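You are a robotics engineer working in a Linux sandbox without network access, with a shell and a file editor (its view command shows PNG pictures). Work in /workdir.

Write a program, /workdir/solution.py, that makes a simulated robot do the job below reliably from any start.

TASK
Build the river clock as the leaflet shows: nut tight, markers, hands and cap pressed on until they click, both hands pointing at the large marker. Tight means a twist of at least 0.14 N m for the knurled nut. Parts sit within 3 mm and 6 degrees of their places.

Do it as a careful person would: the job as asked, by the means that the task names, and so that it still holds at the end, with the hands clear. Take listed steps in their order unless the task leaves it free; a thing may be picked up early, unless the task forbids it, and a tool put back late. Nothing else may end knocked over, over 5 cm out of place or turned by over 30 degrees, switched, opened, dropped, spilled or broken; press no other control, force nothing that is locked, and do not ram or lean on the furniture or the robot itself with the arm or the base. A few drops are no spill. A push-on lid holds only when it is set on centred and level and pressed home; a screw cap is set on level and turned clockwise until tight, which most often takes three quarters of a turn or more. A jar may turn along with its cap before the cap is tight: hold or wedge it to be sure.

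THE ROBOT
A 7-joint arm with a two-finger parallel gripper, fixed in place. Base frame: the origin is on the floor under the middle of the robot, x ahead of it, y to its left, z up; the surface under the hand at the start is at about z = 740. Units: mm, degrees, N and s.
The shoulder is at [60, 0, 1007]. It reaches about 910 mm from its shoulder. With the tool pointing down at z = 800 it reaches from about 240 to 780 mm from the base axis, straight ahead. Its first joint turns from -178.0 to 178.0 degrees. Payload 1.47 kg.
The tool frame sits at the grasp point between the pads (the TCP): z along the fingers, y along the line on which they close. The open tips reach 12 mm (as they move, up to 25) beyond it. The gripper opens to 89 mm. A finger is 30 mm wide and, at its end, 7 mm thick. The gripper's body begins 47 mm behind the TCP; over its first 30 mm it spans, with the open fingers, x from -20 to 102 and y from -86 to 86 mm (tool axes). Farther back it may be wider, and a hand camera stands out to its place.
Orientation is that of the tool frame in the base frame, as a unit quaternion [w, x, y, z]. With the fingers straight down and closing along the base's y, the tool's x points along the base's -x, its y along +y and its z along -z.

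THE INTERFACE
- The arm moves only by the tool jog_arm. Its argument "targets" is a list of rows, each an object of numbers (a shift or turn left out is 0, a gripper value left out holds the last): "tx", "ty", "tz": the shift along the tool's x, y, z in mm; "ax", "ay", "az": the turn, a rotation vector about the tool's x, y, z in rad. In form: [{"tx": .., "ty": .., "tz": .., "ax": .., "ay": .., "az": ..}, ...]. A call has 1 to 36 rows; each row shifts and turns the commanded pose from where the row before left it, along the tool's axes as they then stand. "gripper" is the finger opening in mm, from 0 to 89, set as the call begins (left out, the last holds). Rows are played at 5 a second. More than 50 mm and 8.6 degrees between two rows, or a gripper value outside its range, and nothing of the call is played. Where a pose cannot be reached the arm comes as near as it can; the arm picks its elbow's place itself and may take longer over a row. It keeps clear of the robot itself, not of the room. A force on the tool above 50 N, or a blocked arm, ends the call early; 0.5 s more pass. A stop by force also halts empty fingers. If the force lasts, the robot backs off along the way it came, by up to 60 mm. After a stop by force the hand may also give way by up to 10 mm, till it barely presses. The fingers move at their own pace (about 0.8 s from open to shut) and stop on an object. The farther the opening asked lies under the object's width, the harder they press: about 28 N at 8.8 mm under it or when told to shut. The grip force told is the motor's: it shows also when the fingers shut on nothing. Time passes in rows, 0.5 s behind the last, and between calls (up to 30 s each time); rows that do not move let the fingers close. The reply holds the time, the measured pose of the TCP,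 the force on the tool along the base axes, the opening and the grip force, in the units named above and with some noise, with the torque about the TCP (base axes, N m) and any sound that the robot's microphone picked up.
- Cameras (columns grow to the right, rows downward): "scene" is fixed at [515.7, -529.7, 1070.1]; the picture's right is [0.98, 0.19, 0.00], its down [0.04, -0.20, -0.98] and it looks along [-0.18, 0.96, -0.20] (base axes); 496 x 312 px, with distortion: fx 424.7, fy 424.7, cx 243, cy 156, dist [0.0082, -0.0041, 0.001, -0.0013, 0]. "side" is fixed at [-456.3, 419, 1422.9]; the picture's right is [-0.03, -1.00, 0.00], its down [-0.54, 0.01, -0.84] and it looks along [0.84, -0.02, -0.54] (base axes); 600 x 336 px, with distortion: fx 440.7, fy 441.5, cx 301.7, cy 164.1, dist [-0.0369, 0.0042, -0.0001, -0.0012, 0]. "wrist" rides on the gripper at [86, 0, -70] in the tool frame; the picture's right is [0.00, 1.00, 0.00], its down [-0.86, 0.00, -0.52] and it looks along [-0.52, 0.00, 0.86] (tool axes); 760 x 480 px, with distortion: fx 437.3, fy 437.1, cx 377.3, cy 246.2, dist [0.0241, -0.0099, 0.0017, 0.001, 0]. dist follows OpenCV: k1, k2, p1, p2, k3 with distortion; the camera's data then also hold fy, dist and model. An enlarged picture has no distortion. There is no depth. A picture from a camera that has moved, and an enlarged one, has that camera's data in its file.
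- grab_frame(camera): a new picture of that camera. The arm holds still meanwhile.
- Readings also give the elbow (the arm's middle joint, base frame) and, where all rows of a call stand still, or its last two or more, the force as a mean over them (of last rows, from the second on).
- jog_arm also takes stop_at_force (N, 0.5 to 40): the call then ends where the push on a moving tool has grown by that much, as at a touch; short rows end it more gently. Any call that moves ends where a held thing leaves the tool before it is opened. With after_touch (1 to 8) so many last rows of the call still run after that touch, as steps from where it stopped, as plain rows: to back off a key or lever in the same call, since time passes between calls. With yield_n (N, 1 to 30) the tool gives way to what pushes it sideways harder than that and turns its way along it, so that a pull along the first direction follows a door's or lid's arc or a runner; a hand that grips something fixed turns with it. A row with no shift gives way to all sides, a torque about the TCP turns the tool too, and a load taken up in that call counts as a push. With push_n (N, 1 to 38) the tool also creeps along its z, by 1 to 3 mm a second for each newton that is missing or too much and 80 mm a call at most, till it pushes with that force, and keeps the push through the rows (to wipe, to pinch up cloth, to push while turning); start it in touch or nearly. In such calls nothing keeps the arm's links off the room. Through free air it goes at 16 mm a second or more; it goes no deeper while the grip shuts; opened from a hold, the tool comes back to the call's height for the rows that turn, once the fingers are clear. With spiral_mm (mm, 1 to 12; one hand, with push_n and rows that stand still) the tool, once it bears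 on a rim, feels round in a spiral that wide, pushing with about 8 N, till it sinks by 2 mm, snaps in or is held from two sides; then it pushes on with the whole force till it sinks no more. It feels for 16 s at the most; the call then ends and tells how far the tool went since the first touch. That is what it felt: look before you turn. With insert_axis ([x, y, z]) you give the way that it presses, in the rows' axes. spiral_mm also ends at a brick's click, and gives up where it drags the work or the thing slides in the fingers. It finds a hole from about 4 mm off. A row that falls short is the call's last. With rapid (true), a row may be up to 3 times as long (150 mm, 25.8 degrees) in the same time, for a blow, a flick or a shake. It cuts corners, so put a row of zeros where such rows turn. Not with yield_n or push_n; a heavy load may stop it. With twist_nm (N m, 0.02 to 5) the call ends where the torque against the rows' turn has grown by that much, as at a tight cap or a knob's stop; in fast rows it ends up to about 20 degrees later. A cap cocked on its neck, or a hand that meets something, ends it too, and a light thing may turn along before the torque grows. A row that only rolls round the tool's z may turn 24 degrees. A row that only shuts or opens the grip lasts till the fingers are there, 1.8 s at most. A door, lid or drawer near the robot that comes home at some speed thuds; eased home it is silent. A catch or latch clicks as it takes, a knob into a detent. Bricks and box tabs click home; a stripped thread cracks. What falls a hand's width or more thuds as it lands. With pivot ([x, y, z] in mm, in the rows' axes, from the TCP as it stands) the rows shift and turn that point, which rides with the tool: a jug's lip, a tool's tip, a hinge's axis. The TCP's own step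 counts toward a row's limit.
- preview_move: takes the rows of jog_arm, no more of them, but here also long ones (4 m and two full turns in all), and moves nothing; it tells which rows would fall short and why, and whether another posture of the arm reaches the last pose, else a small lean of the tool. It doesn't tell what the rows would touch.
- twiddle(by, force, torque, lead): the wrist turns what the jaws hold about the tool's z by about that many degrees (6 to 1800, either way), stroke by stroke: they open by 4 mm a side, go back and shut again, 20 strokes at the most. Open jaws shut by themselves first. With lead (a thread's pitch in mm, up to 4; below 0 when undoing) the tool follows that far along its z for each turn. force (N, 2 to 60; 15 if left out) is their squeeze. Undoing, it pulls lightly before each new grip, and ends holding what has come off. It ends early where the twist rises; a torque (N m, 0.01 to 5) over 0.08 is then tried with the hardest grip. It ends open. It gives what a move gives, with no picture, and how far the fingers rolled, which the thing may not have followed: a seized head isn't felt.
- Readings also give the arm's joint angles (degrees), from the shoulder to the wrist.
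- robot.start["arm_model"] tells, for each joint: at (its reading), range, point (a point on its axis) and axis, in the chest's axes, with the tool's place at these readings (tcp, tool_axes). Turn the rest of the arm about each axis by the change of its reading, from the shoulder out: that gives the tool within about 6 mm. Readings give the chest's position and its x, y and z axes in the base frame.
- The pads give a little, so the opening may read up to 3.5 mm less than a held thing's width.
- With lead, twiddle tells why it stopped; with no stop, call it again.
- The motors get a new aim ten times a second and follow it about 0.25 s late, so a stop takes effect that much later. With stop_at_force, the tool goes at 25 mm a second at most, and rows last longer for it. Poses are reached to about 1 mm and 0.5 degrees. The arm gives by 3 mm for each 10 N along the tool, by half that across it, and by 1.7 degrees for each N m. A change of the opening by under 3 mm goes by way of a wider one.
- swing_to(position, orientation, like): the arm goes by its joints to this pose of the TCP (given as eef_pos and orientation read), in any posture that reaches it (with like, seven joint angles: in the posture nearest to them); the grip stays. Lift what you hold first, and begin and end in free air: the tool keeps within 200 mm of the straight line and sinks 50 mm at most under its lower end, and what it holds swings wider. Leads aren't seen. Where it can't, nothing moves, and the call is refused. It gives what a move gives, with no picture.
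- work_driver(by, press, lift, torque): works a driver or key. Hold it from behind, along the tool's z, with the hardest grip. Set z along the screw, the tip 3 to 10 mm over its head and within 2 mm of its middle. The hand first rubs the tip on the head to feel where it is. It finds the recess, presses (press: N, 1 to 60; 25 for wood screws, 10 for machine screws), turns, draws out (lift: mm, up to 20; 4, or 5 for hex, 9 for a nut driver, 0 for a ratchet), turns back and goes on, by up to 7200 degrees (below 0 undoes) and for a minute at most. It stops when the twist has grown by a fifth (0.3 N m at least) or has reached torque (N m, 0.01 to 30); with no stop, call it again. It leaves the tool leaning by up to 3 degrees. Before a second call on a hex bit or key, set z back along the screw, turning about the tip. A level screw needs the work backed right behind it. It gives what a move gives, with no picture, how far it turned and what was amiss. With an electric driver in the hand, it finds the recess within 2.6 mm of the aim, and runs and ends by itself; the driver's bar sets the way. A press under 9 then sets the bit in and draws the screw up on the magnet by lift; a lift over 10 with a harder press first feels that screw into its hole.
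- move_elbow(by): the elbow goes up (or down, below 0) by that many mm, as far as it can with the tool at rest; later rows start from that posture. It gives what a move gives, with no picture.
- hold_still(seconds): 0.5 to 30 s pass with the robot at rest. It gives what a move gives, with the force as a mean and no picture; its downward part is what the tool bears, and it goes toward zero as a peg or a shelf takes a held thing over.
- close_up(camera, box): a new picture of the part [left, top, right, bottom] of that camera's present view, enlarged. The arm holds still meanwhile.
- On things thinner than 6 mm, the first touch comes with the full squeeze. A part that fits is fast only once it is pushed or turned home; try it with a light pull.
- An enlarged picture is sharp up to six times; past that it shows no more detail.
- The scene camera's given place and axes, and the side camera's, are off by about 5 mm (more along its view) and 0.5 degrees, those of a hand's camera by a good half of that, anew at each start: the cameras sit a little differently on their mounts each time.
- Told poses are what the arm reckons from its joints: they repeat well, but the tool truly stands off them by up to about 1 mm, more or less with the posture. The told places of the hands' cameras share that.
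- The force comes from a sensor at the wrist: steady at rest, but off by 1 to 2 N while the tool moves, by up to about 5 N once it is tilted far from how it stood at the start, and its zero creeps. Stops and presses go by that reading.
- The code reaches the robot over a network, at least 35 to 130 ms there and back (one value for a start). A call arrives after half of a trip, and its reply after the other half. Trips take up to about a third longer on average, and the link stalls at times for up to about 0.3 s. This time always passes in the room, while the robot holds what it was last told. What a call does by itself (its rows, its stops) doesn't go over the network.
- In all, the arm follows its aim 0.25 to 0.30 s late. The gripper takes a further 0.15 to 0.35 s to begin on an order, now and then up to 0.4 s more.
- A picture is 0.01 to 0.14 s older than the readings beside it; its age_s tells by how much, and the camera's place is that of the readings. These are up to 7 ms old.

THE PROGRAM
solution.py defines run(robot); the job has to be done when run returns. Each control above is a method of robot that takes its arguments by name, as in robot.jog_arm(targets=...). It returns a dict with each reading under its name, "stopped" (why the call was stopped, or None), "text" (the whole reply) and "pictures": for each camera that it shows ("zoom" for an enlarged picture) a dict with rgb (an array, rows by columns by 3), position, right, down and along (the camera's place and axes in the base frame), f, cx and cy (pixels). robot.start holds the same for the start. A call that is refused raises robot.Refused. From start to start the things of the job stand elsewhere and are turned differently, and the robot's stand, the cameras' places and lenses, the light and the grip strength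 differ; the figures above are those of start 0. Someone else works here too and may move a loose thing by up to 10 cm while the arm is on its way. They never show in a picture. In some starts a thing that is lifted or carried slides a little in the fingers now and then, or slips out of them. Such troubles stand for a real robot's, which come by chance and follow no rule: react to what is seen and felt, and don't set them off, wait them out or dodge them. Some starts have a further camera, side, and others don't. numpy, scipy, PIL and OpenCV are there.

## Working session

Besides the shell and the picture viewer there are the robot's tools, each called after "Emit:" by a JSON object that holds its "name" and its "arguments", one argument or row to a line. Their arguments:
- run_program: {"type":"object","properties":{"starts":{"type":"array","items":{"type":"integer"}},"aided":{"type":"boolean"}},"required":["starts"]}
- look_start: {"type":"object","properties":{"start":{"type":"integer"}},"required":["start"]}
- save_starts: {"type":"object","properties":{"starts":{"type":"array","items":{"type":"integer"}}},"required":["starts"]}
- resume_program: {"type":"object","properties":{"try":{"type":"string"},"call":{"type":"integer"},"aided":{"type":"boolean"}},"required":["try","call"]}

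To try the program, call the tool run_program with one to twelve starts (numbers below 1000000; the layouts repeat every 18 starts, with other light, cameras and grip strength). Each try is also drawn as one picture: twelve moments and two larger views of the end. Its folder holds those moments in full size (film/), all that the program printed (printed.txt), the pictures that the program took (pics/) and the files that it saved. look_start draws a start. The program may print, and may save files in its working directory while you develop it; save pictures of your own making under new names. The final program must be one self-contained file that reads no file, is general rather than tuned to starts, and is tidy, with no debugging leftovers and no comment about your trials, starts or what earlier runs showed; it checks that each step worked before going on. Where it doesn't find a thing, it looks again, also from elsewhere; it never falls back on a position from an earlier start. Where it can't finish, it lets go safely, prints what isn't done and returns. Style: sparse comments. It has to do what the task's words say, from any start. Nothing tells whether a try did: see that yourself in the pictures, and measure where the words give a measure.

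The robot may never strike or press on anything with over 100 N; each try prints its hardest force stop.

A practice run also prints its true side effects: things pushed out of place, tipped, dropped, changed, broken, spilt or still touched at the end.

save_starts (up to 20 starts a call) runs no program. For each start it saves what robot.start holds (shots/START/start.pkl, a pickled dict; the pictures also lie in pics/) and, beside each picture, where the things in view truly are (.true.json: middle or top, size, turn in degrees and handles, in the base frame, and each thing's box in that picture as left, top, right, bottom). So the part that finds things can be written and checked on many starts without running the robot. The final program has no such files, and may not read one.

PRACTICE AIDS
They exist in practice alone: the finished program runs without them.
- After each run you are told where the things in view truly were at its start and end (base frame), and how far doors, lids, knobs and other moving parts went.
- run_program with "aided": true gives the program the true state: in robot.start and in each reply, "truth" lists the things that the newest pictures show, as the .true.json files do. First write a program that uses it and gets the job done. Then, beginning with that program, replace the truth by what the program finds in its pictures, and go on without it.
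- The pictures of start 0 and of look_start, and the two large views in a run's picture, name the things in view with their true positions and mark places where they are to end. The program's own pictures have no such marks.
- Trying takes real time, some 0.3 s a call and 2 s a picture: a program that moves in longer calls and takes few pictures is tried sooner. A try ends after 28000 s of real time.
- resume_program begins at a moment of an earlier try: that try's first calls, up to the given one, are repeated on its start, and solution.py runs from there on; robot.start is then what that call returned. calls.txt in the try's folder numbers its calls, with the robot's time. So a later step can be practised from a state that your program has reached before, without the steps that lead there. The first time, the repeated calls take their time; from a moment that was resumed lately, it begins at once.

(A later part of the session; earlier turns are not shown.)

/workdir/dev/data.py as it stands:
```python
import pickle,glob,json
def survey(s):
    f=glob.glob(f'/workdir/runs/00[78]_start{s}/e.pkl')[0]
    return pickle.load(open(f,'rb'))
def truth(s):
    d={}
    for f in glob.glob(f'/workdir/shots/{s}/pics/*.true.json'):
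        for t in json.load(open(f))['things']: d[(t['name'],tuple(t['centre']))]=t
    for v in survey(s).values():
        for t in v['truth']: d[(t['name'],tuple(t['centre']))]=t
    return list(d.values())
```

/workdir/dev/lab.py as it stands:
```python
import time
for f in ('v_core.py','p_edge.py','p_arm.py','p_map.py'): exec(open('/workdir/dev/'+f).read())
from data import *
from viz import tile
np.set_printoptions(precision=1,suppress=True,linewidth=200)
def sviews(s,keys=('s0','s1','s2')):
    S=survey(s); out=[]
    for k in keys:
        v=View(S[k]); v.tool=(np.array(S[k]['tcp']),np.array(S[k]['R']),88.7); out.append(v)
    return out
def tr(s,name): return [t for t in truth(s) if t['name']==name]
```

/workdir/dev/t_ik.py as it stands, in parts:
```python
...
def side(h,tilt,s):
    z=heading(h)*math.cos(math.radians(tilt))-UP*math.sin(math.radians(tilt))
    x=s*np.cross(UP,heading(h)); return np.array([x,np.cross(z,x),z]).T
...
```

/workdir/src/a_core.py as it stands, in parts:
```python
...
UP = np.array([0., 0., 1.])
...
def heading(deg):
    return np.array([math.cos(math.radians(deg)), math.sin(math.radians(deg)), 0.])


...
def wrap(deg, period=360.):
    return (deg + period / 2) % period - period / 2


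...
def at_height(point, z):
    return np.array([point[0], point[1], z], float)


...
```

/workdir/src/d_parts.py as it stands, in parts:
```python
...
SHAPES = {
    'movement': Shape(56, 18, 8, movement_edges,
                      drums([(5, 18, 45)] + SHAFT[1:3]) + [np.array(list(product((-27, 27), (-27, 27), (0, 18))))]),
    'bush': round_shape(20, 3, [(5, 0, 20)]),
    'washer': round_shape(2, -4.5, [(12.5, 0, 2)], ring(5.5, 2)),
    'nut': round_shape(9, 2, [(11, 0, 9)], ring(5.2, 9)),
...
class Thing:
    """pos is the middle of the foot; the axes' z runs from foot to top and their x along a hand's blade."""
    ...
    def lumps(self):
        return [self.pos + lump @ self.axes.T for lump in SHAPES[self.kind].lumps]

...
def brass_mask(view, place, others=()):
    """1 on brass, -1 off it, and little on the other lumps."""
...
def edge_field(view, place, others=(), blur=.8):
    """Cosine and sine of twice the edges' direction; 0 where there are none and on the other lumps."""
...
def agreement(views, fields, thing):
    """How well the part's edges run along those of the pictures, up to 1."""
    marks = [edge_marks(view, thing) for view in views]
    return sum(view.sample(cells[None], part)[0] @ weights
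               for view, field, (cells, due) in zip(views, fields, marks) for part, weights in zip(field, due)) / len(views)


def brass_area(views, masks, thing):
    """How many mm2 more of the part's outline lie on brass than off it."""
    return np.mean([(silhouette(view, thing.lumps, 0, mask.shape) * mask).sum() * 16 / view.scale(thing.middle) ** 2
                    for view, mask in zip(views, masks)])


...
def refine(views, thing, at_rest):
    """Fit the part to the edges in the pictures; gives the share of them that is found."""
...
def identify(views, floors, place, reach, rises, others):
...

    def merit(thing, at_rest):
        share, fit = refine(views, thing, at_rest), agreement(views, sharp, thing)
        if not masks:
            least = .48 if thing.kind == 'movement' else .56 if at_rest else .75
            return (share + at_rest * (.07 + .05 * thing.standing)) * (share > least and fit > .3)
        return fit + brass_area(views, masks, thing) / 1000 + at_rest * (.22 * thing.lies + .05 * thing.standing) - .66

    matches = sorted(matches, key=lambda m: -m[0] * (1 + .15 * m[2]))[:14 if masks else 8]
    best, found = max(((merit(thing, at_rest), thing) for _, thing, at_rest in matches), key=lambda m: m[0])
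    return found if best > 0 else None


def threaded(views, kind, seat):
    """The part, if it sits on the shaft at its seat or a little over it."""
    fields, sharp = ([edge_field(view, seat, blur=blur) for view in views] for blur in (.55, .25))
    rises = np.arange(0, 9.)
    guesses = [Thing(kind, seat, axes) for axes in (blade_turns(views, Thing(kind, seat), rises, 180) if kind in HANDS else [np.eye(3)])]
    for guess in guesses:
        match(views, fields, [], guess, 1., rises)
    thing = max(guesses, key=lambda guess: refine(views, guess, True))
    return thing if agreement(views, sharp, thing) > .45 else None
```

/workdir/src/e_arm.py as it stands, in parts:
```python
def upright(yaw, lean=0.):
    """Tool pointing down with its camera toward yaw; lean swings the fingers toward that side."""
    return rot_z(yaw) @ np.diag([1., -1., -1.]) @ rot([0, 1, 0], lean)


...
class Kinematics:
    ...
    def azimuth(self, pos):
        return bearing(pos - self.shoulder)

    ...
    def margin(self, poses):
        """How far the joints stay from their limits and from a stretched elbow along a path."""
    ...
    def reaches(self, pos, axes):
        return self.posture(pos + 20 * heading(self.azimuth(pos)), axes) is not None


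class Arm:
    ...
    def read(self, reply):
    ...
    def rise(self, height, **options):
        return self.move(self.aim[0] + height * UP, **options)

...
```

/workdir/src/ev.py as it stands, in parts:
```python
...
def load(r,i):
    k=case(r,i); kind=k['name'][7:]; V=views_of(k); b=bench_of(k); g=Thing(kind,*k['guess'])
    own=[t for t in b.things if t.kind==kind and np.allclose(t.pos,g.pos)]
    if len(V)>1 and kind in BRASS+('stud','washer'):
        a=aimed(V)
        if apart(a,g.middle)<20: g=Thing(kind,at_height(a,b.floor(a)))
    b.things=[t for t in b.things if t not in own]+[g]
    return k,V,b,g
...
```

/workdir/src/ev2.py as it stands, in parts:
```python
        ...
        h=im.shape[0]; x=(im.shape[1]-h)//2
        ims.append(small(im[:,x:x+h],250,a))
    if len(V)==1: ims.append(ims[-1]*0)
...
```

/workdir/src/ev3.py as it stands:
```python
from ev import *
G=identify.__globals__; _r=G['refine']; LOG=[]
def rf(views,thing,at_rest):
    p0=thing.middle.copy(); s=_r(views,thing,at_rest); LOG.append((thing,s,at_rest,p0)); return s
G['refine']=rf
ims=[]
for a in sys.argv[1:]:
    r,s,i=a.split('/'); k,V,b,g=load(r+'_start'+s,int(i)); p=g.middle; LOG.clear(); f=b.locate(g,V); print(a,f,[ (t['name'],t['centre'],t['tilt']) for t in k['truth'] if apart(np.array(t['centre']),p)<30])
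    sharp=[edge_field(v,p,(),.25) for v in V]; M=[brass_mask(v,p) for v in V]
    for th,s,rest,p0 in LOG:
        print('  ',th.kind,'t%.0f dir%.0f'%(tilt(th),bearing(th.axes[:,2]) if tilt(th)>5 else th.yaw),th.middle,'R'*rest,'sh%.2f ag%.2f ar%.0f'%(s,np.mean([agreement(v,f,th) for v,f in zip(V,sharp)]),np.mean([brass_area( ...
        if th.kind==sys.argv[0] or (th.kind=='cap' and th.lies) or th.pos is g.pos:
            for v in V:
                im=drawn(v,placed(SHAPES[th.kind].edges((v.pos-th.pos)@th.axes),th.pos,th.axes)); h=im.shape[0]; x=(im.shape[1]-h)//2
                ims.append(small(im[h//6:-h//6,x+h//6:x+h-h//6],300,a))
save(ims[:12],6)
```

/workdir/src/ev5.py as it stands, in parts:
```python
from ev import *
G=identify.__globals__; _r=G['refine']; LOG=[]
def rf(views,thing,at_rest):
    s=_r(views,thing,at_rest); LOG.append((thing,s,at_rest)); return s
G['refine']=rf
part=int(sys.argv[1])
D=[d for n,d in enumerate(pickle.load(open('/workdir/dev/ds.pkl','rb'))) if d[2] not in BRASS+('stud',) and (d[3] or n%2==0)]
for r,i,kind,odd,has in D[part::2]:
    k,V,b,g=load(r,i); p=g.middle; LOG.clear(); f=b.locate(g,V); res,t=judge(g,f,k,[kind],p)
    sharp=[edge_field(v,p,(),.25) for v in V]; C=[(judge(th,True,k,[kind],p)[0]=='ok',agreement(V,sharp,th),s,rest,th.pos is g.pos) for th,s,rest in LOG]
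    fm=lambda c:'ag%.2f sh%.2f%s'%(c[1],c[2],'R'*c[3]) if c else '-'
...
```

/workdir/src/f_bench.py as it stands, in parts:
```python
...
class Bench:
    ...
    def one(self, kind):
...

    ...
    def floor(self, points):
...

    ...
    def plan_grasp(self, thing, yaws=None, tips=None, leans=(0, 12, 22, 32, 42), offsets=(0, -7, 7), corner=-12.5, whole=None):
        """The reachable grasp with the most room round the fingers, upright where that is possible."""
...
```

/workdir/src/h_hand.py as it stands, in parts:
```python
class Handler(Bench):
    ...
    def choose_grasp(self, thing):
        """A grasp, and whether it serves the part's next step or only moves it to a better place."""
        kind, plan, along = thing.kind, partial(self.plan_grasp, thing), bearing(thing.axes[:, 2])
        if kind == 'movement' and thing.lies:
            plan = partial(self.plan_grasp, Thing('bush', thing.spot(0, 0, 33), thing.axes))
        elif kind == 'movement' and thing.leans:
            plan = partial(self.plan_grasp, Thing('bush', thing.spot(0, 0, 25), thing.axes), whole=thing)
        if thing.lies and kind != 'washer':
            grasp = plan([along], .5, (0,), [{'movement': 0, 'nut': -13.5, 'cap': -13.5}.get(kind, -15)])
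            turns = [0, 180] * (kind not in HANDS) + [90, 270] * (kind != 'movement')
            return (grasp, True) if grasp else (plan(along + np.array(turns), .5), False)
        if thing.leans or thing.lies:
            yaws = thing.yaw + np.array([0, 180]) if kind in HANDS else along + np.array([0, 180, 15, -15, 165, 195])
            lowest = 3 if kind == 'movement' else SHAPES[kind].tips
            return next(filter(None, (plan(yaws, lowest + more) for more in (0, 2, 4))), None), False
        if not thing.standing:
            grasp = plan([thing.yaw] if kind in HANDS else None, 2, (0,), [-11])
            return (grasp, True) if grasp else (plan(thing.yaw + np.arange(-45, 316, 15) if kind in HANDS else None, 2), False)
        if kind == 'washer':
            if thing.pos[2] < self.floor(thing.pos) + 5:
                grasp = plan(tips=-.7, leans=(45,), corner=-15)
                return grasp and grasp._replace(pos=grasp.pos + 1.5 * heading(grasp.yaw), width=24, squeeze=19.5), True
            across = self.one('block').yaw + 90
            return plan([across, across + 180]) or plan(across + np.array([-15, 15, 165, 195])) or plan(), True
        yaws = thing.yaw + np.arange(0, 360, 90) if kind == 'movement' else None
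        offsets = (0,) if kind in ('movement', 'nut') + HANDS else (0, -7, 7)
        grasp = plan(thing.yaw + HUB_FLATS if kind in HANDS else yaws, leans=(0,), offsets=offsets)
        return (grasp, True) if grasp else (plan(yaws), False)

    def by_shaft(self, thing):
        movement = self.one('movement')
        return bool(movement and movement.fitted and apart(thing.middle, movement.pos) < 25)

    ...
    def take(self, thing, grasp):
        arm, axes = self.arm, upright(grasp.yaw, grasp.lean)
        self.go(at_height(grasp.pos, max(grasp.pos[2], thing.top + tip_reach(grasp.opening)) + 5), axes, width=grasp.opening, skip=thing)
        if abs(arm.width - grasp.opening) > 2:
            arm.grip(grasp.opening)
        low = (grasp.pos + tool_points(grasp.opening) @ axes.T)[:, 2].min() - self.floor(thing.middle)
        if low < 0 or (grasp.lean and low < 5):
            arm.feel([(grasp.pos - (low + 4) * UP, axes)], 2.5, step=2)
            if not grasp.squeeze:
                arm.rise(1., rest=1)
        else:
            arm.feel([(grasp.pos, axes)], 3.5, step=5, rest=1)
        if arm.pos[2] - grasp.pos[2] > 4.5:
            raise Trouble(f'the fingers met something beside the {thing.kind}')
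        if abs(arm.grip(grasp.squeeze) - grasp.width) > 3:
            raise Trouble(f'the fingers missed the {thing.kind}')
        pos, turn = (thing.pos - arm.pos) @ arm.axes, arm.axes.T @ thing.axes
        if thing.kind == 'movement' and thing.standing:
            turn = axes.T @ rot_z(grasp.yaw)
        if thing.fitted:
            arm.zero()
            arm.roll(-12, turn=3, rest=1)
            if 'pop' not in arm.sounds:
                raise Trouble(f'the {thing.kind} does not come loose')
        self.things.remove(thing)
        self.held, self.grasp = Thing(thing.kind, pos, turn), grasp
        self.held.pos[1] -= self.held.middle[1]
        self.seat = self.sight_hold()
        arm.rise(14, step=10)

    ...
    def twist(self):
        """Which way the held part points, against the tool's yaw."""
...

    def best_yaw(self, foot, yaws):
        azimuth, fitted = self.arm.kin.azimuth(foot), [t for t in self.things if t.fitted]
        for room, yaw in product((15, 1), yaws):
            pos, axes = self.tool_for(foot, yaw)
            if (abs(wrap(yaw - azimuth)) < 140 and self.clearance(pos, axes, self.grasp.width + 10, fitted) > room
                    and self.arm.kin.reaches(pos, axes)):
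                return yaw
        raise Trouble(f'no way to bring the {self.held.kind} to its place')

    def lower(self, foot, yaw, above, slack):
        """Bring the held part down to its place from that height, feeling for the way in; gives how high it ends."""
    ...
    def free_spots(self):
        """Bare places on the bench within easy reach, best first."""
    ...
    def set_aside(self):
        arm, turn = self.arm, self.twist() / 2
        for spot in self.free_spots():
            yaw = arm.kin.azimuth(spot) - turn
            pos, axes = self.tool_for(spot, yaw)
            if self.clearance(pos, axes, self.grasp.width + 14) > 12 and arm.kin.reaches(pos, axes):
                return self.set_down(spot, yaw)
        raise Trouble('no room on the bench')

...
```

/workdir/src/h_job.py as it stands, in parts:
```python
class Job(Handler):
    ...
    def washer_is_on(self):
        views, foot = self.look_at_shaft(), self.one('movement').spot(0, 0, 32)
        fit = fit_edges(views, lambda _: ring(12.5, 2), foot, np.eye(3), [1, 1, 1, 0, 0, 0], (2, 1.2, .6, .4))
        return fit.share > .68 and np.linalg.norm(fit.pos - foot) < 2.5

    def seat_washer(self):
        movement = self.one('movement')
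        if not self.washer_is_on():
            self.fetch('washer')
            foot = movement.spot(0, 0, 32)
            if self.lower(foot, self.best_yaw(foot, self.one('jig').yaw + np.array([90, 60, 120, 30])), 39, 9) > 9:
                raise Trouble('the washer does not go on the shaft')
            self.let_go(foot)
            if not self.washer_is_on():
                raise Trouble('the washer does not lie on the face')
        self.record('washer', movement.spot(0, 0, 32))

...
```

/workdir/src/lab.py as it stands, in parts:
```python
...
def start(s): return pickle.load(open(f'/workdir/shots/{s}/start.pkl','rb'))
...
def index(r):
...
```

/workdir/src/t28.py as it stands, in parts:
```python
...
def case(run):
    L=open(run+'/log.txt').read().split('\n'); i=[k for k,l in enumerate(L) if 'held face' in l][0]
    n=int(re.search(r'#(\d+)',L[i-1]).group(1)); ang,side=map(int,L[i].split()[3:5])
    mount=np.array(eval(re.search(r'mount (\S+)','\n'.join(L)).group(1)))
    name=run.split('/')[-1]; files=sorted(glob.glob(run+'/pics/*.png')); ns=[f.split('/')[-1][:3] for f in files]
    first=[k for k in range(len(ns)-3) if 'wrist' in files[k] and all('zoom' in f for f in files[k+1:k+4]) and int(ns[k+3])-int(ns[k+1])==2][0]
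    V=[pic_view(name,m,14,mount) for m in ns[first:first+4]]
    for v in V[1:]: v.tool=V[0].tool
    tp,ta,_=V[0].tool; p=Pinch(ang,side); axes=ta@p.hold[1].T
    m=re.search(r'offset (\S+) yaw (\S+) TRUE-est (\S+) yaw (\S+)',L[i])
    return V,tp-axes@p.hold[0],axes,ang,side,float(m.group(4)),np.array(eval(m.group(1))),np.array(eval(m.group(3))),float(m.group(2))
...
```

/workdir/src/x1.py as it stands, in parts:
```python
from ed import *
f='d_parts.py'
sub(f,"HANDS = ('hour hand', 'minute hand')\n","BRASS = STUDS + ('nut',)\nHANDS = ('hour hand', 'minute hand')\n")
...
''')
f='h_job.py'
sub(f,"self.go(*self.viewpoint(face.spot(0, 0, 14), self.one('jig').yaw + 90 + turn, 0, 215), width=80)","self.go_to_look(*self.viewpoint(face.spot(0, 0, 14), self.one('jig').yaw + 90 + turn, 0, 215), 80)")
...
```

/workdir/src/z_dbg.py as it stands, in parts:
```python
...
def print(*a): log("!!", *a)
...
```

Emit:
{"name": "run_program", "arguments": {
  "starts": [183,191,196],
  "aided": true
}}

```text
start 183: the program ran to its end; ended at 394 s after 267 calls; force stops 0; side effects: none; picture: runs/060_start183/film.png
truly, at the start (base frame, mm): clock movement middle [739.0, 33.0, 774.0], turned -40.0 degrees; clock face middle [340.0, 561.0, 771.0], turned -6.0 degrees; washer middle [651.0, 70.0, 767.0], turned -135.0 degrees; large hour marker middle [483.0, 191.0, 748.0], turned 19.0 degrees; small hour marker middle [459.0, 162.0, 748.0], turned 14.0 degrees; small hour marker middle [552.0, 237.0, 748.0], turned -169.0 degrees; small hour marker middle [481.0, 130.0, 748.0], turned 25.0 degrees; knurled nut middle [609.0, 271.0, 744.0], turned 175.0 degrees; hour hand middle [651.0, 155.0, 744.0], turned 9.0 degrees; minute hand middle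 [714.0, 231.0, 744.0], turned 5.0 degrees; center cap middle [674.0, 288.0, 745.0], turned 116.0 degrees; drilled block middle [594.0, 127.0, 753.0], turned -45.0 degrees
truly, at the end (base frame, mm): clock movement middle [739.0, 33.0, 774.0], turned -40.0 degrees; clock face middle [340.0, 561.0, 771.0], turned -6.0 degrees; washer middle [559.0, 51.0, 741.0], turned 164.0 degrees; large hour marker middle [483.0, 191.0, 748.0], turned 19.0 degrees; small hour marker middle [459.0, 162.0, 748.0], turned 14.0 degrees; small hour marker middle [552.0, 237.0, 748.0], turned -169.0 degrees; small hour marker middle [481.0, 130.0, 748.0], turned 25.0 degrees; knurled nut middle [609.0, 271.0, 744.0], turned 175.0 degrees; hour hand middle [651.0, 155.0, 744.0], turned 9.0 degrees; minute hand middle [714.0, 231.0, 744.0], turned 5.0 degrees; center cap middle [674.0, 288.0, 745.0], turned 116.0 degrees; drilled block middle [594.0, 127.0, 753.0], turned -45.0 degrees

start 191: the program ran to its end; ended at 389 s after 272 calls; force stops 0; side effects: none; picture: runs/060_start191/film.png
truly, at the start (base frame, mm): clock movement middle [643.0, 101.0, 774.0], turned 128.0 degrees; clock face middle [278.0, 497.0, 771.0], turned -27.0 degrees; washer middle [600.0, 44.0, 767.0], turned -136.0 degrees; large hour marker middle [447.0, 82.0, 748.0], turned -163.0 degrees; small hour marker middle [455.0, 198.0, 748.0], turned 98.0 degrees; small hour marker middle [585.0, -10.0, 748.0], turned -163.0 degrees; small hour marker middle [517.0, 41.0, 748.0], turned 18.0 degrees; knurled nut middle [556.0, 241.0, 744.0], turned -118.0 degrees; hour hand middle [628.0, 253.0, 744.0], turned 24.0 degrees; minute hand middle [759.0, 242.0, 744.0],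 turned -52.0 degrees; center cap middle [542.0, 301.0, 745.0], turned 145.0 degrees; drilled block middle [543.0, 102.0, 753.0], turned -46.0 degrees; drying rest middle [276.0, 492.0, 752.0], turned -39.0 degrees; leaflet middle [548.0, 563.0, 873.0], turned -40.0 degrees
truly, at the end (base frame, mm): clock movement middle [643.0, 101.0, 774.0], turned 128.0 degrees; clock face middle [278.0, 497.0, 771.0], turned -27.0 degrees; washer middle [569.0, 181.0, 741.0], turned -153.0 degrees; large hour marker middle [447.0, 82.0, 748.0], turned -163.0 degrees; small hour marker middle [455.0, 198.0, 748.0], turned 98.0 degrees; small hour marker middle [585.0, -10.0, 748.0], turned -163.0 degrees; small hour marker middle [517.0, 41.0, 748.0], turned 18.0 degrees; knurled nut middle [556.0, 241.0, 744.0], turned -118.0 degrees; hour hand middle [628.0, 253.0, 744.0], turned 24.0 degrees; minute hand middle [759.0, 242.0, 744.0], turned -52.0 degrees; drilled block middle [543.0, 102.0, 753.0], turned -46.0 degrees; leaflet middle [548.0, 563.0, 873.0], turned -40.0 degrees; drying rest middle [276.0, 492.0, 752.0], turned -39.0 degrees

start 196: the program ran to its end; ended at 97 s after 56 calls; force stops 0; side effects: none; picture: runs/060_start196/film.png
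truly, at the start (base frame, mm): clock movement middle [645.0, 103.0, 774.0], turned 37.0 degrees; clock face middle [313.0, 674.0, 771.0], turned -25.0 degrees; washer middle [616.0, 176.0, 767.0], turned -135.0 degrees; large hour marker middle [532.0, 260.0, 758.0], turned -135.0 degrees; small hour marker middle [426.0, 287.0, 748.0], turned -16.0 degrees; small hour marker middle [701.0, 231.0, 748.0], turned -62.0 degrees; small hour marker middle [466.0, 254.0, 748.0], turned 88.0 degrees; knurled nut middle [639.0, 398.0, 744.0], turned 148.0 degrees; hour hand middle [650.0, 326.0, 744.0], turned -84.0 degrees; minute hand middle [753.0, 403.0, 744.0], turned -16.0 degrees; center cap middle [532.0, 343.0, 745.0], turned -136.0 degrees; drilled block middle [559.0, 233.0, 753.0], turned -45.0 degrees
truly, at the end (base frame, mm):
```

```bash
cd /workdir/runs; cat ../src/e0.txt; for s in 183 191 196; do echo $s; grep -h '^\*T\|no room\|^!!' 060_start$s/log.txt | sort | cut -c3- | sed 's/side //' | tr '\n' ';'; echo; done
```

```text
on 32 [(0.61, 0.69, '175'), (0.63, 0.67, '204'), (0.63, 0.81, '184'), (0.63, 0.83, '124'), (0.64, 0.82, '166'), (0.64, 0.83, '176'), (0.64, 0.84, '168'), (0.64, 0.85, '165')] [0.67, 0.69, 0.81, 0.82, 0.83]
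off 70 [(0.01, 0.59, '190'), (0.02, 0.28, '185'), (0.02, 0.38, '188'), (0.02, 0.58, '190'), (0.02, 0.59, '190'), (0.02, 0.61, '190'), (0.03, 0.24, '175'), (0.03, 0.25, '185')] [0.59, 0.59, 0.59, 0.6, 0.61, 0.61, 0.62, 0.66]
183
 45 1.5 10 20 -- (1.6,22.0,0.8,18.8,0) -0.2; 45 1.5 10 20 -- (2.0,23.2,1.0,19.6,0) -0.6; 45 1.5 10 20 OK (1.4,23.2,0.5,23.2,0) 0.3; 45 1.5 10 20 OK (1.7,23.2,0.6,23.2,0) 0.4; 55 2 10 17 -- (1.2,16.3,0.3,16.7,0) -1.1; 55 2 10 17 -- (2.4,23.2,0.5,31.2,0) 1.1; 55 2 10 17 OK (1.6,23.2,-0.1,23.2,0) -1.0; 55 2 10 17 OK (2.2,23.2,0.4,23.2,0) 0.9; 63 2 0 20 -- (2.2,20.3,1.4,19.6,0) 0.7; 63 2 0 20 -- (2.7,23.6,0.7,18.8,0) 0.3; 63 2 0 20 OK (1.2,23.2,0.3,23.2,0) 0.1; 63 2 0 20 OK (1.9,23.2,0.4,23.2,0) -1.0; 63 2 8 0 OK (1.8,23.2,0.3,23.2,0) -0.9; 63 2 8 0 OK (2.0,23.2,0.5,23.2,1) 0.1; 63 2 8 0 OK (2.4,23.6,0.4,23.6,0) 0.2; 63 2 8 0 OK (3.2,23.2,0.1,23.2,0) -1.1; 63 2 8 20 OK (0.9,23.6,0.2,23.6,0) -0.5; 63 2 8 20 OK (1.6,23.2,0.6,23.2,0) 0.6; 63 2 8 20 OK (2.0,23.2,0.2,23.2,0) 1.0; 63 2 8 20 OK (2.4,23.2,0.4,23.2,1) 0.8;
191
 45 1.5 10 20 -- (0.9,23.2,0.7,19.6,0) -0.5; 45 1.5 10 20 -- (1.4,23.2,0.8,18.9,0) -0.8; 45 1.5 10 20 -- (1.8,23.2,0.5,19.6,0) -1.0; 45 1.5 10 20 -- (2.4,23.2,0.6,20.0,0) -1.2; 55 2 10 17 -- (2.3,17.2,1.5,16.3,0) 0.6; 55 2 10 17 -- (2.3,17.9,1.4,16.3,0) -0.8; 55 2 10 17 OK (1.9,23.2,0.3,23.2,0) -0.9; 55 2 10 17 OK (2.2,23.2,0.3,23.2,0) 0.2; 63 2 0 20 OK (1.0,23.7,0.2,23.7,0) -0.9; 63 2 0 20 OK (1.9,23.2,0.4,23.2,0) 0.1; 63 2 0 20 OK (2.2,23.2,0.4,23.2,0) -0.9; 63 2 0 20 OK (2.6,23.7,0.4,23.2,0) -0.3; 63 2 8 0 OK (0.7,23.2,0.0,23.2,0) 1.1; 63 2 8 0 OK (0.7,23.2,0.3,23.2,0) 0.5; 63 2 8 0 OK (2.1,23.2,0.3,23.2,0) -0.8; 63 2 8 0 OK (2.1,23.2,0.6,23.2,1) 1.0; 63 2 8 20 OK (1.7,23.2,0.6,23.2,0) 0.2; 63 2 8 20 OK (1.8,23.2,0.3,23.2,0) 0.3; 63 2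 8 20 OK (2.0,23.7,0.4,23.7,1) 0.3; 63 2 8 20 OK (2.3,23.7,0.3,23.7,0) 1.2;
196
 63 2 0 20 -- (1.6,23.7,0.5,18.9,180) 0.4; 63 2 8 20 OK (-0.2,23.3,0.2,23.3,179) 1.2; room None;
```

```bash
cd /workdir/runs; tail -22 060_start196/log.txt | cut -c1-170 | sed 's/ T [-0-9.,]*//'; grep -n "viewpoint\|def look_closely" ../src/h_hand.py | head
```

```text
 #33 67 go 521.3,161.0,829.6 y63.8,-0.2 d -0.0,0.7,-0.4 F -0.2,0.1,-0.1 w 39.6 0 j 34,15,-15,123,5,42,-48
 #34 69  521.0,159.5,799.9 y63.9,50.1 d -0.3,-0.8,-0.1 F -0.8,0.7,-1.1 w 39.6 0 j 5,16,2,137,97,40,-144
 #36 71  513.9,148.7,774.5 y56.2,62.8 d -0.1,0.0,-0.2 F -0.7,0.6,-1.5 w 37.7 0 j -0,22,1,141,116,54,-164
 #37 73 feel 514.1,148.6,764.1 y56.6,63.1 d 0.1,-0.1,3.4 F -0.8,0.1,-0.9 w 37.7 0 j -0,25,1,140,116,55,-165 stopped in row 7: TOUCH
 #38 75 grip 514.1,148.7,764.6 y56.6,63.1 d 0.0,0.1,0.5 F -1.2,0.6,0.2 w 23.7 11 j -1,25,1,140,116,55,-165
 #39 78  496.8,125.3,828.2 y63.2,63.0 d -17.3,-23.3,39.1 F -0.8,1.5,-1.5 w 18.9 0 j -4,12,-1,144,98,57,-153 stopped in row 12: the held thing left the 
*T 63 2 0 20 -- (1.6,23.7,0.5,18.9,180) side 0.4
 #41 79 grip 497.5,122.2,828.0 y62.8,63.0 d 0.7,-3.1,-0.2 F -0.8,0.5,-1.8 w 35.5 0 j -4,12,-2,144,98,57,-153
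 #42 80  497.3,122.2,868.2 y62.8,62.9 d 0.5,-3.1,0.0 F -0.8,0.1,-1.1 w 35.5 0 j -4,5,-2,145,94,56,-146
 #44 81  520.7,97.6,774.8 y60.9,63.1 d 0.5,-3.7,0.1 F -0.5,0.4,-2.0 w 38.1 0 j -6,25,-3,137,101,59,-160
 #45 84 feel 520.3,99.1,764.3 y60.9,63.1 d 0.1,-2.2,3.6 F -1.0,0.0,-0.7 w 38.1 0 j -6,27,-3,137,102,59,-161 stopped in row 8: TOUCH
 #46 85 feel 520.3,99.3,764.3 y60.9,63.1 d 0.1,-2.0,3.6 F -1.0,0.4,-0.5 w 38.1 0 j -6,27,-3,137,102,59,-161 stopped in row 3: TOUCH
 #47 86  520.5,99.3,764.3 y60.9,62.9 d 0.2,0.0,2.6 F -3.2,-0.2,5.9 w 38.1 0 j -6,27,-3,136,102,59,-161
 #48 88 grip 520.7,98.7,764.5 y60.9,63.2 d 0.4,-0.6,2.8 F -2.4,-0.6,6.1 w 23.3 10 j -6,27,-3,136,102,60,-161
 #49 91  519.6,99.6,786.2 y61.4,62.5 d -0.7,0.3,-0.5 F -1.1,0.3,-1.2 w 23.3 10 j -6,22,-2,138,100,58,-158
*T 63 2 8 20 OK (-0.2,23.3,0.2,23.3,179) side 1.2
 #51 92  513.6,148.1,770.0 y61.2,62.5 d 0.1,-0.5,-0.7 F -0.4,0.7,-1.6 w 23.3 11 j -2,24,1,139,109,55,-162
 #52 94 feel 513.2,148.1,764.7 y61.2,62.5 d -0.3,-0.5,4.0 F -0.7,0.0,-1.0 w 23.3 10 j -2,25,1,138,109,55,-163 stopped in row 5: TOUCH
 #53 95 feel 513.0,148.2,764.6 y61.3,62.6 d -0.5,-0.4,3.9 F -1.1,0.2,-0.7 w 23.3 11 j -2,25,1,138,109,56,-163 stopped in row 3: TOUCH
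 #54 96 grip 513.0,148.2,764.5 y61.3,62.6 d 0.0,0.0,-0.1 F -0.8,0.3,-1.5 w 36.3 0 j -2,25,1,138,109,56,-163
 #55 97  512.7,148.6,804.8 y61.5,62.8 d -0.3,0.4,0.2 F -0.6,0.6,-1.6 w 36.3 0 j -2,18,2,141,106,54,-157
no room None
76:    def look_closely(self, thing):
311:            if not self.change_posture(*self.viewpoint(jig.spot(0, 0, 32), jig.yaw + 90, 0, 260), 80):
```

```bash
cd /workdir/src; python3 - <<'EOF'
from lab import *
kin=Kinematics(start(100)); print(kin.limits.T)
for r in (330,400,480,560,640,720):
    row=[]
    for turn in (30,45,60,75,90,105,120,-60):
        p=kin.shoulder+r*heading(30); p[2]=766
        path=[(p+(60-l*.9)*UP,upright(30+turn,l)) for l in np.arange(0,64,7)]
        q=kin.shoulder+540*heading(48); q[2]=860
        path2=[(p+(q-p)*s,upright(kin.azimuth(p+(q-p)*s)+turn,63)) for s in np.linspace(0,1,8)]+[(at_height(q,808),upright(48+turn,63))]
        row.append('%d: %.0f/%.0f%s'%(turn,kin.margin(path),kin.margin(path+path2),'' if kin.reaches(*path[-1]) else 'x'))
    print(r,*row,sep='   ')
EOF
```

```text
[[-175. -116. -175.   -3. -175.  -95. -175.]
 [ 175.  118.  175.  181.  175.  178.  175.]]
330   30: -1/-1x   45: -1/-1x   60: 6/-1   75: 10/9   90: 12/11   105: 12/12   120: 11/11   -60: 6/-1
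400   30: -1/-1x   45: 7/7   60: 12/11   75: 15/15   90: 17/17   105: 18/17   120: 16/16   -60: 12/11
480   30: 8/7   45: 14/13   60: 19/19   75: 23/22   90: 25/24   105: 25/25   120: 24/23   -60: 19/19
560   30: 14/14   45: 21/21   60: 27/27   75: 31/31   90: 33/33   105: 35/34   120: 2/1x   -60: 27/27
640   30: 22/17   45: 30/24   60: 36/29   75: 41/32   90: 27/27   105: -1/-1x   120: -1/-1x   -60: 36/29
720   30: 27/17   45: 24/24   60: 19/19   75: 13/13x   90: -1/-1x   105: -1/-1x   120: -1/-1x   -60: 19/19
```

```bash
cd /workdir/src; python3 - <<'EOF'
s=open('h_hand.py').read()
old=s[s.index("        if kind == 'washer':\n            if thing.pos"):s.index("            across = self.one('block')")]
s=s.replace(old,"""        if kind == 'washer':
            if thing.pos[2] < self.floor(thing.pos) + 5:
                return self.corner_pinch(thing), True
""")
s=s.replace("    def by_shaft(self, thing):",'''    def corner_pinch(self, washer):
        """A washer that lies flat is taken with the fingers' corners, the gripper leaning far over to one side."""
        azimuth = self.arm.kin.azimuth(washer.pos)
        for lean, turns in ((63, [60, 75, 90]), (63, [45, 105]), (45, np.arange(0, 136, 7.5))):
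            grasp = self.plan_grasp(washer, azimuth + np.r_[turns, np.negative(turns)], -.7, [lean], corner=-15)
            if grasp:
                return grasp._replace(pos=grasp.pos + 2 * heading(grasp.yaw), width=24, squeeze=20)
        return None

    def by_shaft(self, thing):''')
s=s.replace("""            if not grasp.squeeze:
                arm.rise(1., rest=1)
""","""            arm.rise(-2.7 if grasp.squeeze else 1., rest=1)
""")
s=s.replace("    def best_yaw(self, foot, yaws):",'''    def askew(self):
        """How far the gripper stays turned from straight ahead, where the wrist can't lean as far as it does."""
        return wrap(self.grasp.yaw - self.arm.kin.azimuth(self.grasp.pos)) * (self.grasp.lean > 45)

    def best_yaw(self, foot, yaws):''')
s=s.replace("""        arm, turn = self.arm, self.twist() / 2
        for spot in self.free_spots():
            yaw = arm.kin.azimuth(spot) - turn
""","""        arm, turn = self.arm, self.askew() - self.twist() / 2
        for spot in self.free_spots():
            yaw = arm.kin.azimuth(spot) + turn
""")
open('h_hand.py','w').write(s)
s=open('h_job.py').read()
s=s.replace("""        return fit.share > .68 and np.linalg.norm(fit.pos - foot) < 2.5
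""","""        fields = [edge_field(view, foot, blur=.25) for view in views]
        return agreement(views, fields, Thing('washer', fit.pos)) > .35 and np.linalg.norm(fit.pos - foot) < 2.5
""")
s=s.replace("""            foot = movement.spot(0, 0, 32)
            if self.lower(foot, self.best_yaw(foot, self.one('jig').yaw + np.array([90, 60, 120, 30])), 39, 9) > 9:
""","""            foot, yaws = movement.spot(0, 0, 32), self.one('jig').yaw + self.askew() + np.array([90, 60, 120, 30])
            if self.lower(foot, self.best_yaw(foot, yaws), 39, 9) > 9:
""")
open('h_job.py','w').write(s)
EOF
cd /workdir/runs; awk '/STEP OK nut/{f=1} f' 059_start186/log.txt | grep '^\*\|^!!' | grep -v '^\* face\|^\* shaft\|^\* hold\|^\* took\|^\* lowered' | cut -c1-130 | sed 's/TRUE-est/T/' | tail -n +6 | head -70
```

```text
* locate True small marker 376.2,283.9,784.6 0.0 axis 0.0,0.0,1.0 T -0.2,0.1,-0.6 yaw 68.0 tilt 0
* seated True small marker 0.4,-0.7,-0.3 yaw-90 -88.9 face -46.9 0.77 T 0.1,0.1,-0.6 yaw 69.0 tilt 0
* STEP OK marker at 3
* locate True cap 486.8,172.6,741.0 0.0 axis 0.0,0.0,1.0 T -0.8,0.4,-1.0 yaw -70.0 tilt 0
* locate True small marker 545.6,107.9,740.4 0.0 axis 0.0,0.0,1.0 T -0.6,0.1,-0.4 yaw 166.0 tilt 0
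* DROPPED marker at 6 14 19
!! marker at 6: dropped
* locate True small marker 376.6,267.5,784.8 0.0 axis 0.0,0.0,1.0 T -0.6,-0.5,-0.8 yaw 177.0 tilt 0
* seated True small marker 0.0,-0.4,-0.3 yaw-90 -87.3 face -47.0 0.71 T -0.3,-0.5,-0.6 yaw -180.0 tilt 0
* STEP OK marker at 6
* locate True large marker 374.0,110.1,740.1 0.0 axis 0.0,0.0,1.0 T 0.0,-0.1,-0.1 yaw 80.0 tilt 0
* locate True small marker 403.1,38.3,740.8 0.0 axis 0.0,0.0,1.0 T -0.1,-0.3,-0.8 yaw 25.0 tilt 0
* seated True small marker -0.0,-0.6,-0.7 yaw-90 -53.0 face -46.4 0.74 T -0.3,-0.8,-0.6 yaw 61.0 tilt 0
* STEP OK marker at 9
* locate True large marker 374.3,110.1,740.6 0.0 axis 0.0,0.0,1.0 T -0.3,-0.1,-0.6 yaw 80.0 tilt 0
* DROPPED marker at 12 1 18
!! marker at 12: dropped
* tilted large hour marker [370.0, 137.0, 748.0] 90 [737.0, 759.0]
* locate True large marker 377.1,142.4,749.5 41.7 axis -0.7,-0.7,-0.1 T -7.1,-5.4,-12.5 yaw 132.0 tilt 90
* locate True large marker 512.0,226.9,749.0 103.2 axis 0.4,-0.9,-0.1 T 3.0,-6.9,-12.0 yaw -154.0 tilt 90
* locate True large marker 377.4,282.8,784.9 0.0 axis 0.0,0.0,1.0 T -0.4,0.2,-0.9 yaw -24.0 tilt 0
* seated True large marker -0.1,-0.2,-1.2 yaw-90 -88.3 face -46.3 0.75 T -0.5,-0.3,-0.9 yaw -22.0 tilt 0
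* STEP OK marker at 12
* locate True hour hand 583.7,172.9,740.0 54.4 axis 0.0,0.0,1.0 T -0.5,0.9,0.0 yaw -36.0 tilt 0
* DROPPED hour hand 4 19
!! hour hand: dropped
* locate True hour hand 518.5,232.3,740.4 50.6 axis 0.0,0.0,1.0 T 0.1,-0.0,-0.4 yaw -39.0 tilt 0
* seated True hour hand 0.2,-0.4,0.4 yaw-90 -45.9 face -46.6 0.71 T 0.3,0.4,-0.2 yaw -46.0 tilt 0
* STEP OK hour hand
* locate True minute hand 621.3,99.9,740.5 71.5 axis 0.0,0.0,1.0 T -0.1,0.2,-0.5 yaw -18.0 tilt 0
* DROPPED minute hand 13 22
!! minute hand: dropped
* locate True minute hand 542.0,260.4,741.2 144.9 axis 0.0,0.0,1.0 T -1.0,-0.0,-1.2 yaw 55.0 tilt 0
* seated True minute hand 0.1,-0.0,0.8 yaw-90 -46.0 face -46.5 0.65 T -0.3,-0.2,-0.2 yaw -46.0 tilt 0
* STEP OK minute hand
* locate True cap 486.8,172.5,740.8 0.0 axis 0.0,0.0,1.0 T -0.8,0.5,-0.8 yaw -70.0 tilt 0
* DROPPED cap 11 15
!! cap: dropped
* tilted center cap [388.0, 333.0, 790.0] 90 [783.0, 797.0]
* locate False stud 388.0,330.4,784.1 0.0 axis 0.0,0.0,1.0 
* tilted center cap [388.0, 333.0, 790.0] 90 [783.0, 797.0]
* locate False stud 540.0,40.4,757.0 0.0 axis 0.0,0.0,1.0 
* locate False stud 540.0,26.4,757.0 0.0 axis 0.0,0.0,1.0 
* tilted center cap [388.0, 333.0, 790.0] 90 [783.0, 797.0]
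* locate True cap 386.9,336.9,790.3 -67.4 axis 0.4,-0.9,0.0 T 1.1,-3.9,-7.3 yaw 21.0 tilt 90
* locate True cap 386.9,336.9,790.5 27.2 axis 0.4,-0.9,-0.0 T 1.1,-3.9,-7.5 yaw 21.0 tilt 90
* locate True cap 508.8,249.6,740.8 0.0 axis 0.0,0.0,1.0 T -0.8,0.4,-0.8 yaw 121.0 tilt 0
* seated True cap -0.1,0.2,1.0 yaw-90 -74.3 face -46.5 0.91 T -0.4,0.3,-0.2 yaw 137.0 tilt 0
* STEP OK cap
!! The clock is built.
```

```bash
cd /workdir/src; python3 - <<'EOF'
s=open('d_parts.py').read()
a=s.index("    def merit("); b=s.index("def threaded(")
s=s[:a]+'''    def merit(thing, at_rest):
        share, fit = refine(views, thing, at_rest), agreement(views, sharp, thing)
        if masks:
            return fit + brass_area(views, masks, thing) / 1000 + at_rest * (.22 * thing.lies + .05 * thing.standing) - .66
        return fit + share + at_rest * (.1 + .08 * thing.standing) - 1.05

    matches = sorted(matches, key=lambda m: -m[0] * (1 + .15 * m[2]))[:14 if masks else 8]
    best, found = max(((merit(thing, at_rest), thing) for _, thing, at_rest in matches), key=lambda m: m[0])
    return found if best > 0 else None


'''+s[b:]
open('d_parts.py','w').write(s)
EOF
python3 - <<'EOF'
from ds import *
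D=pickle.load(open('/workdir/dev/ds.pkl','rb'))
for s in (183,186,191,196):
    r='059_start%d'%s
    for i,k in enumerate(index(r)):
        if k['name'].startswith('locate') and k['truth']:
            D.append((r,i,k['name'][7:],True,True))
            if s==186 and k['name'][7:] in('stud','cap'): print(i,k['name'],k['guess'][0])
pickle.dump(D,open('/workdir/dev/ds.pkl','wb'))
EOF
export OMP_NUM_THREADS=1 OPENBLAS_NUM_THREADS=1
nohup python3 ev5.py 0 > e0.txt 2>&1 &
nohup python3 ev5.py 1 > e1.txt 2>&1 &
cd /workdir/runs; echo jig; grep -h '^\* shaft' 04[4-9]*/log.txt 05[0-49]*/log.txt | awk '{print $4}' | sort -n | head -8 | tr '\n' ' '; echo; grep -h '^\* seated' 04[4-9]*/log.txt 05[0-49]*/log.txt | grep -o 'face \S* 0\.[0-9]*' | awk '{print $3}' | sort -n | head -8 | tr '\n' ' '; echo; grep -h '^\* twist' 04[4-9]*/log.txt 05[0-49]*/log.txt | awk '{print $3}' | sort -n | head -12 | tr '\n' ' '
```

```text
21 locate cap [486.8 172.6 741. ]
64 locate cap [486.8 172.5 740.8]
68 locate stud [388.  330.4 784.1]
70 locate stud [540.   40.4 757. ]
71 locate stud [540.   26.4 757. ]
73 locate cap [386.9 336.9 790.3]
74 locate cap [386.9 336.9 790.5]
76 locate cap [508.8 249.6 740.8]
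jig
0.46 0.47 0.47 0.51 0.52 0.53 0.54 0.54 
0.60 0.62 0.63 0.63 0.63 0.64 0.64 0.64 
0.170 0.180 0.180 0.180 0.190 0.190 0.190 0.190 0.200 0.200 0.200 0.200 
```

```bash
cd /workdir/src; python3 - <<'EOF'
s=open('ev3.py').read()
s=s.replace("np.mean([agreement(v,f,th) for v,f in zip(V,sharp)]),np.mean([brass_area(v,m,th) for v,m in zip(V,M)])","agreement(V,sharp,th),brass_area(V,M,th)")
s=s.replace("sharp=[edge_field(v,p,(),.25) for v in V]; M=[brass_mask(v,p) for v in V]","O=[lump for t in b.things if t.fitted and t.kind in SHAPES for lump in t.lumps[:3]]; sharp=[edge_field(v,p,O,.25) for v in V]; M=[brass_mask(v,p,O) for v in V]")
s=s.replace("im[h//6:-h//6,x+h//6:x+h-h//6]","im[:,x:x+h]").replace("ims[:12]","ims[:6]")
open('ev3.py','w').write(s)
EOF
python3 ev3.py 059/186/68 059/186/73| cut -c1-100
```

```text
059/186/68 False [('clock movement', [379.0, 350.0, 786.0], 0), ('clock face', [383.0, 354.0, 777.0]
   cap t0 dir0 [388.7 332.6 789.4] R sh0.56 ag0.34 ar-6
   cap t180 dir0 [388.7 332.6 787.8] R sh0.64 ag0.32 ar-6
   cap t93 dir117 [389.3 333.6 789.6] R sh0.59 ag0.31 ar3
   cap t29 dir31 [388.5 332.3 789.9]  sh0.57 ag0.35 ar4
   cap t93 dir-69 [388.7 332.9 790.3] R sh0.83 ag0.38 ar2
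   cap t41 dir30 [388.6 332.4 789.8]  sh0.60 ag0.35 ar-3
   cap t91 dir-150 [388.4 333.4 790.7] R sh0.53 ag0.21 ar3
   cap t92 dir18 [389.2 333.4 790.4] R sh0.61 ag0.20 ar10
059/186/73 True [('clock movement', [379.0, 350.0, 786.0], 0), ('clock face', [383.0, 354.0, 777.0],
   cap t0 dir0 [380.2 350.6 819.6] R sh0.55 ag0.02 ar-146
   cap t89 dir-69 [388.5 332.7 790.3] R sh0.87 ag0.49 ar82
   cap t180 dir0 [388.7 333.6 789. ] R sh0.63 ag0.36 ar58
   cap t86 dir106 [388.2 333.8 790.4] R sh0.69 ag0.39 ar76
   cap t24 dir9 [388.6 333.5 790.9]  sh0.69 ag0.44 ar73
   cap t0 dir0 [388.8 333.5 789.9] R sh0.58 ag0.36 ar58
   cap t90 dir-161 [387.9 332.5 790.1] R sh0.63 ag0.28 ar73
   cap t27 dir9 [388.6 333.6 791. ]  sh0.66 ag0.44 ar72
   cap t87 dir16 [388.3 332.6 790.1] R sh0.62 ag0.23 ar70
```

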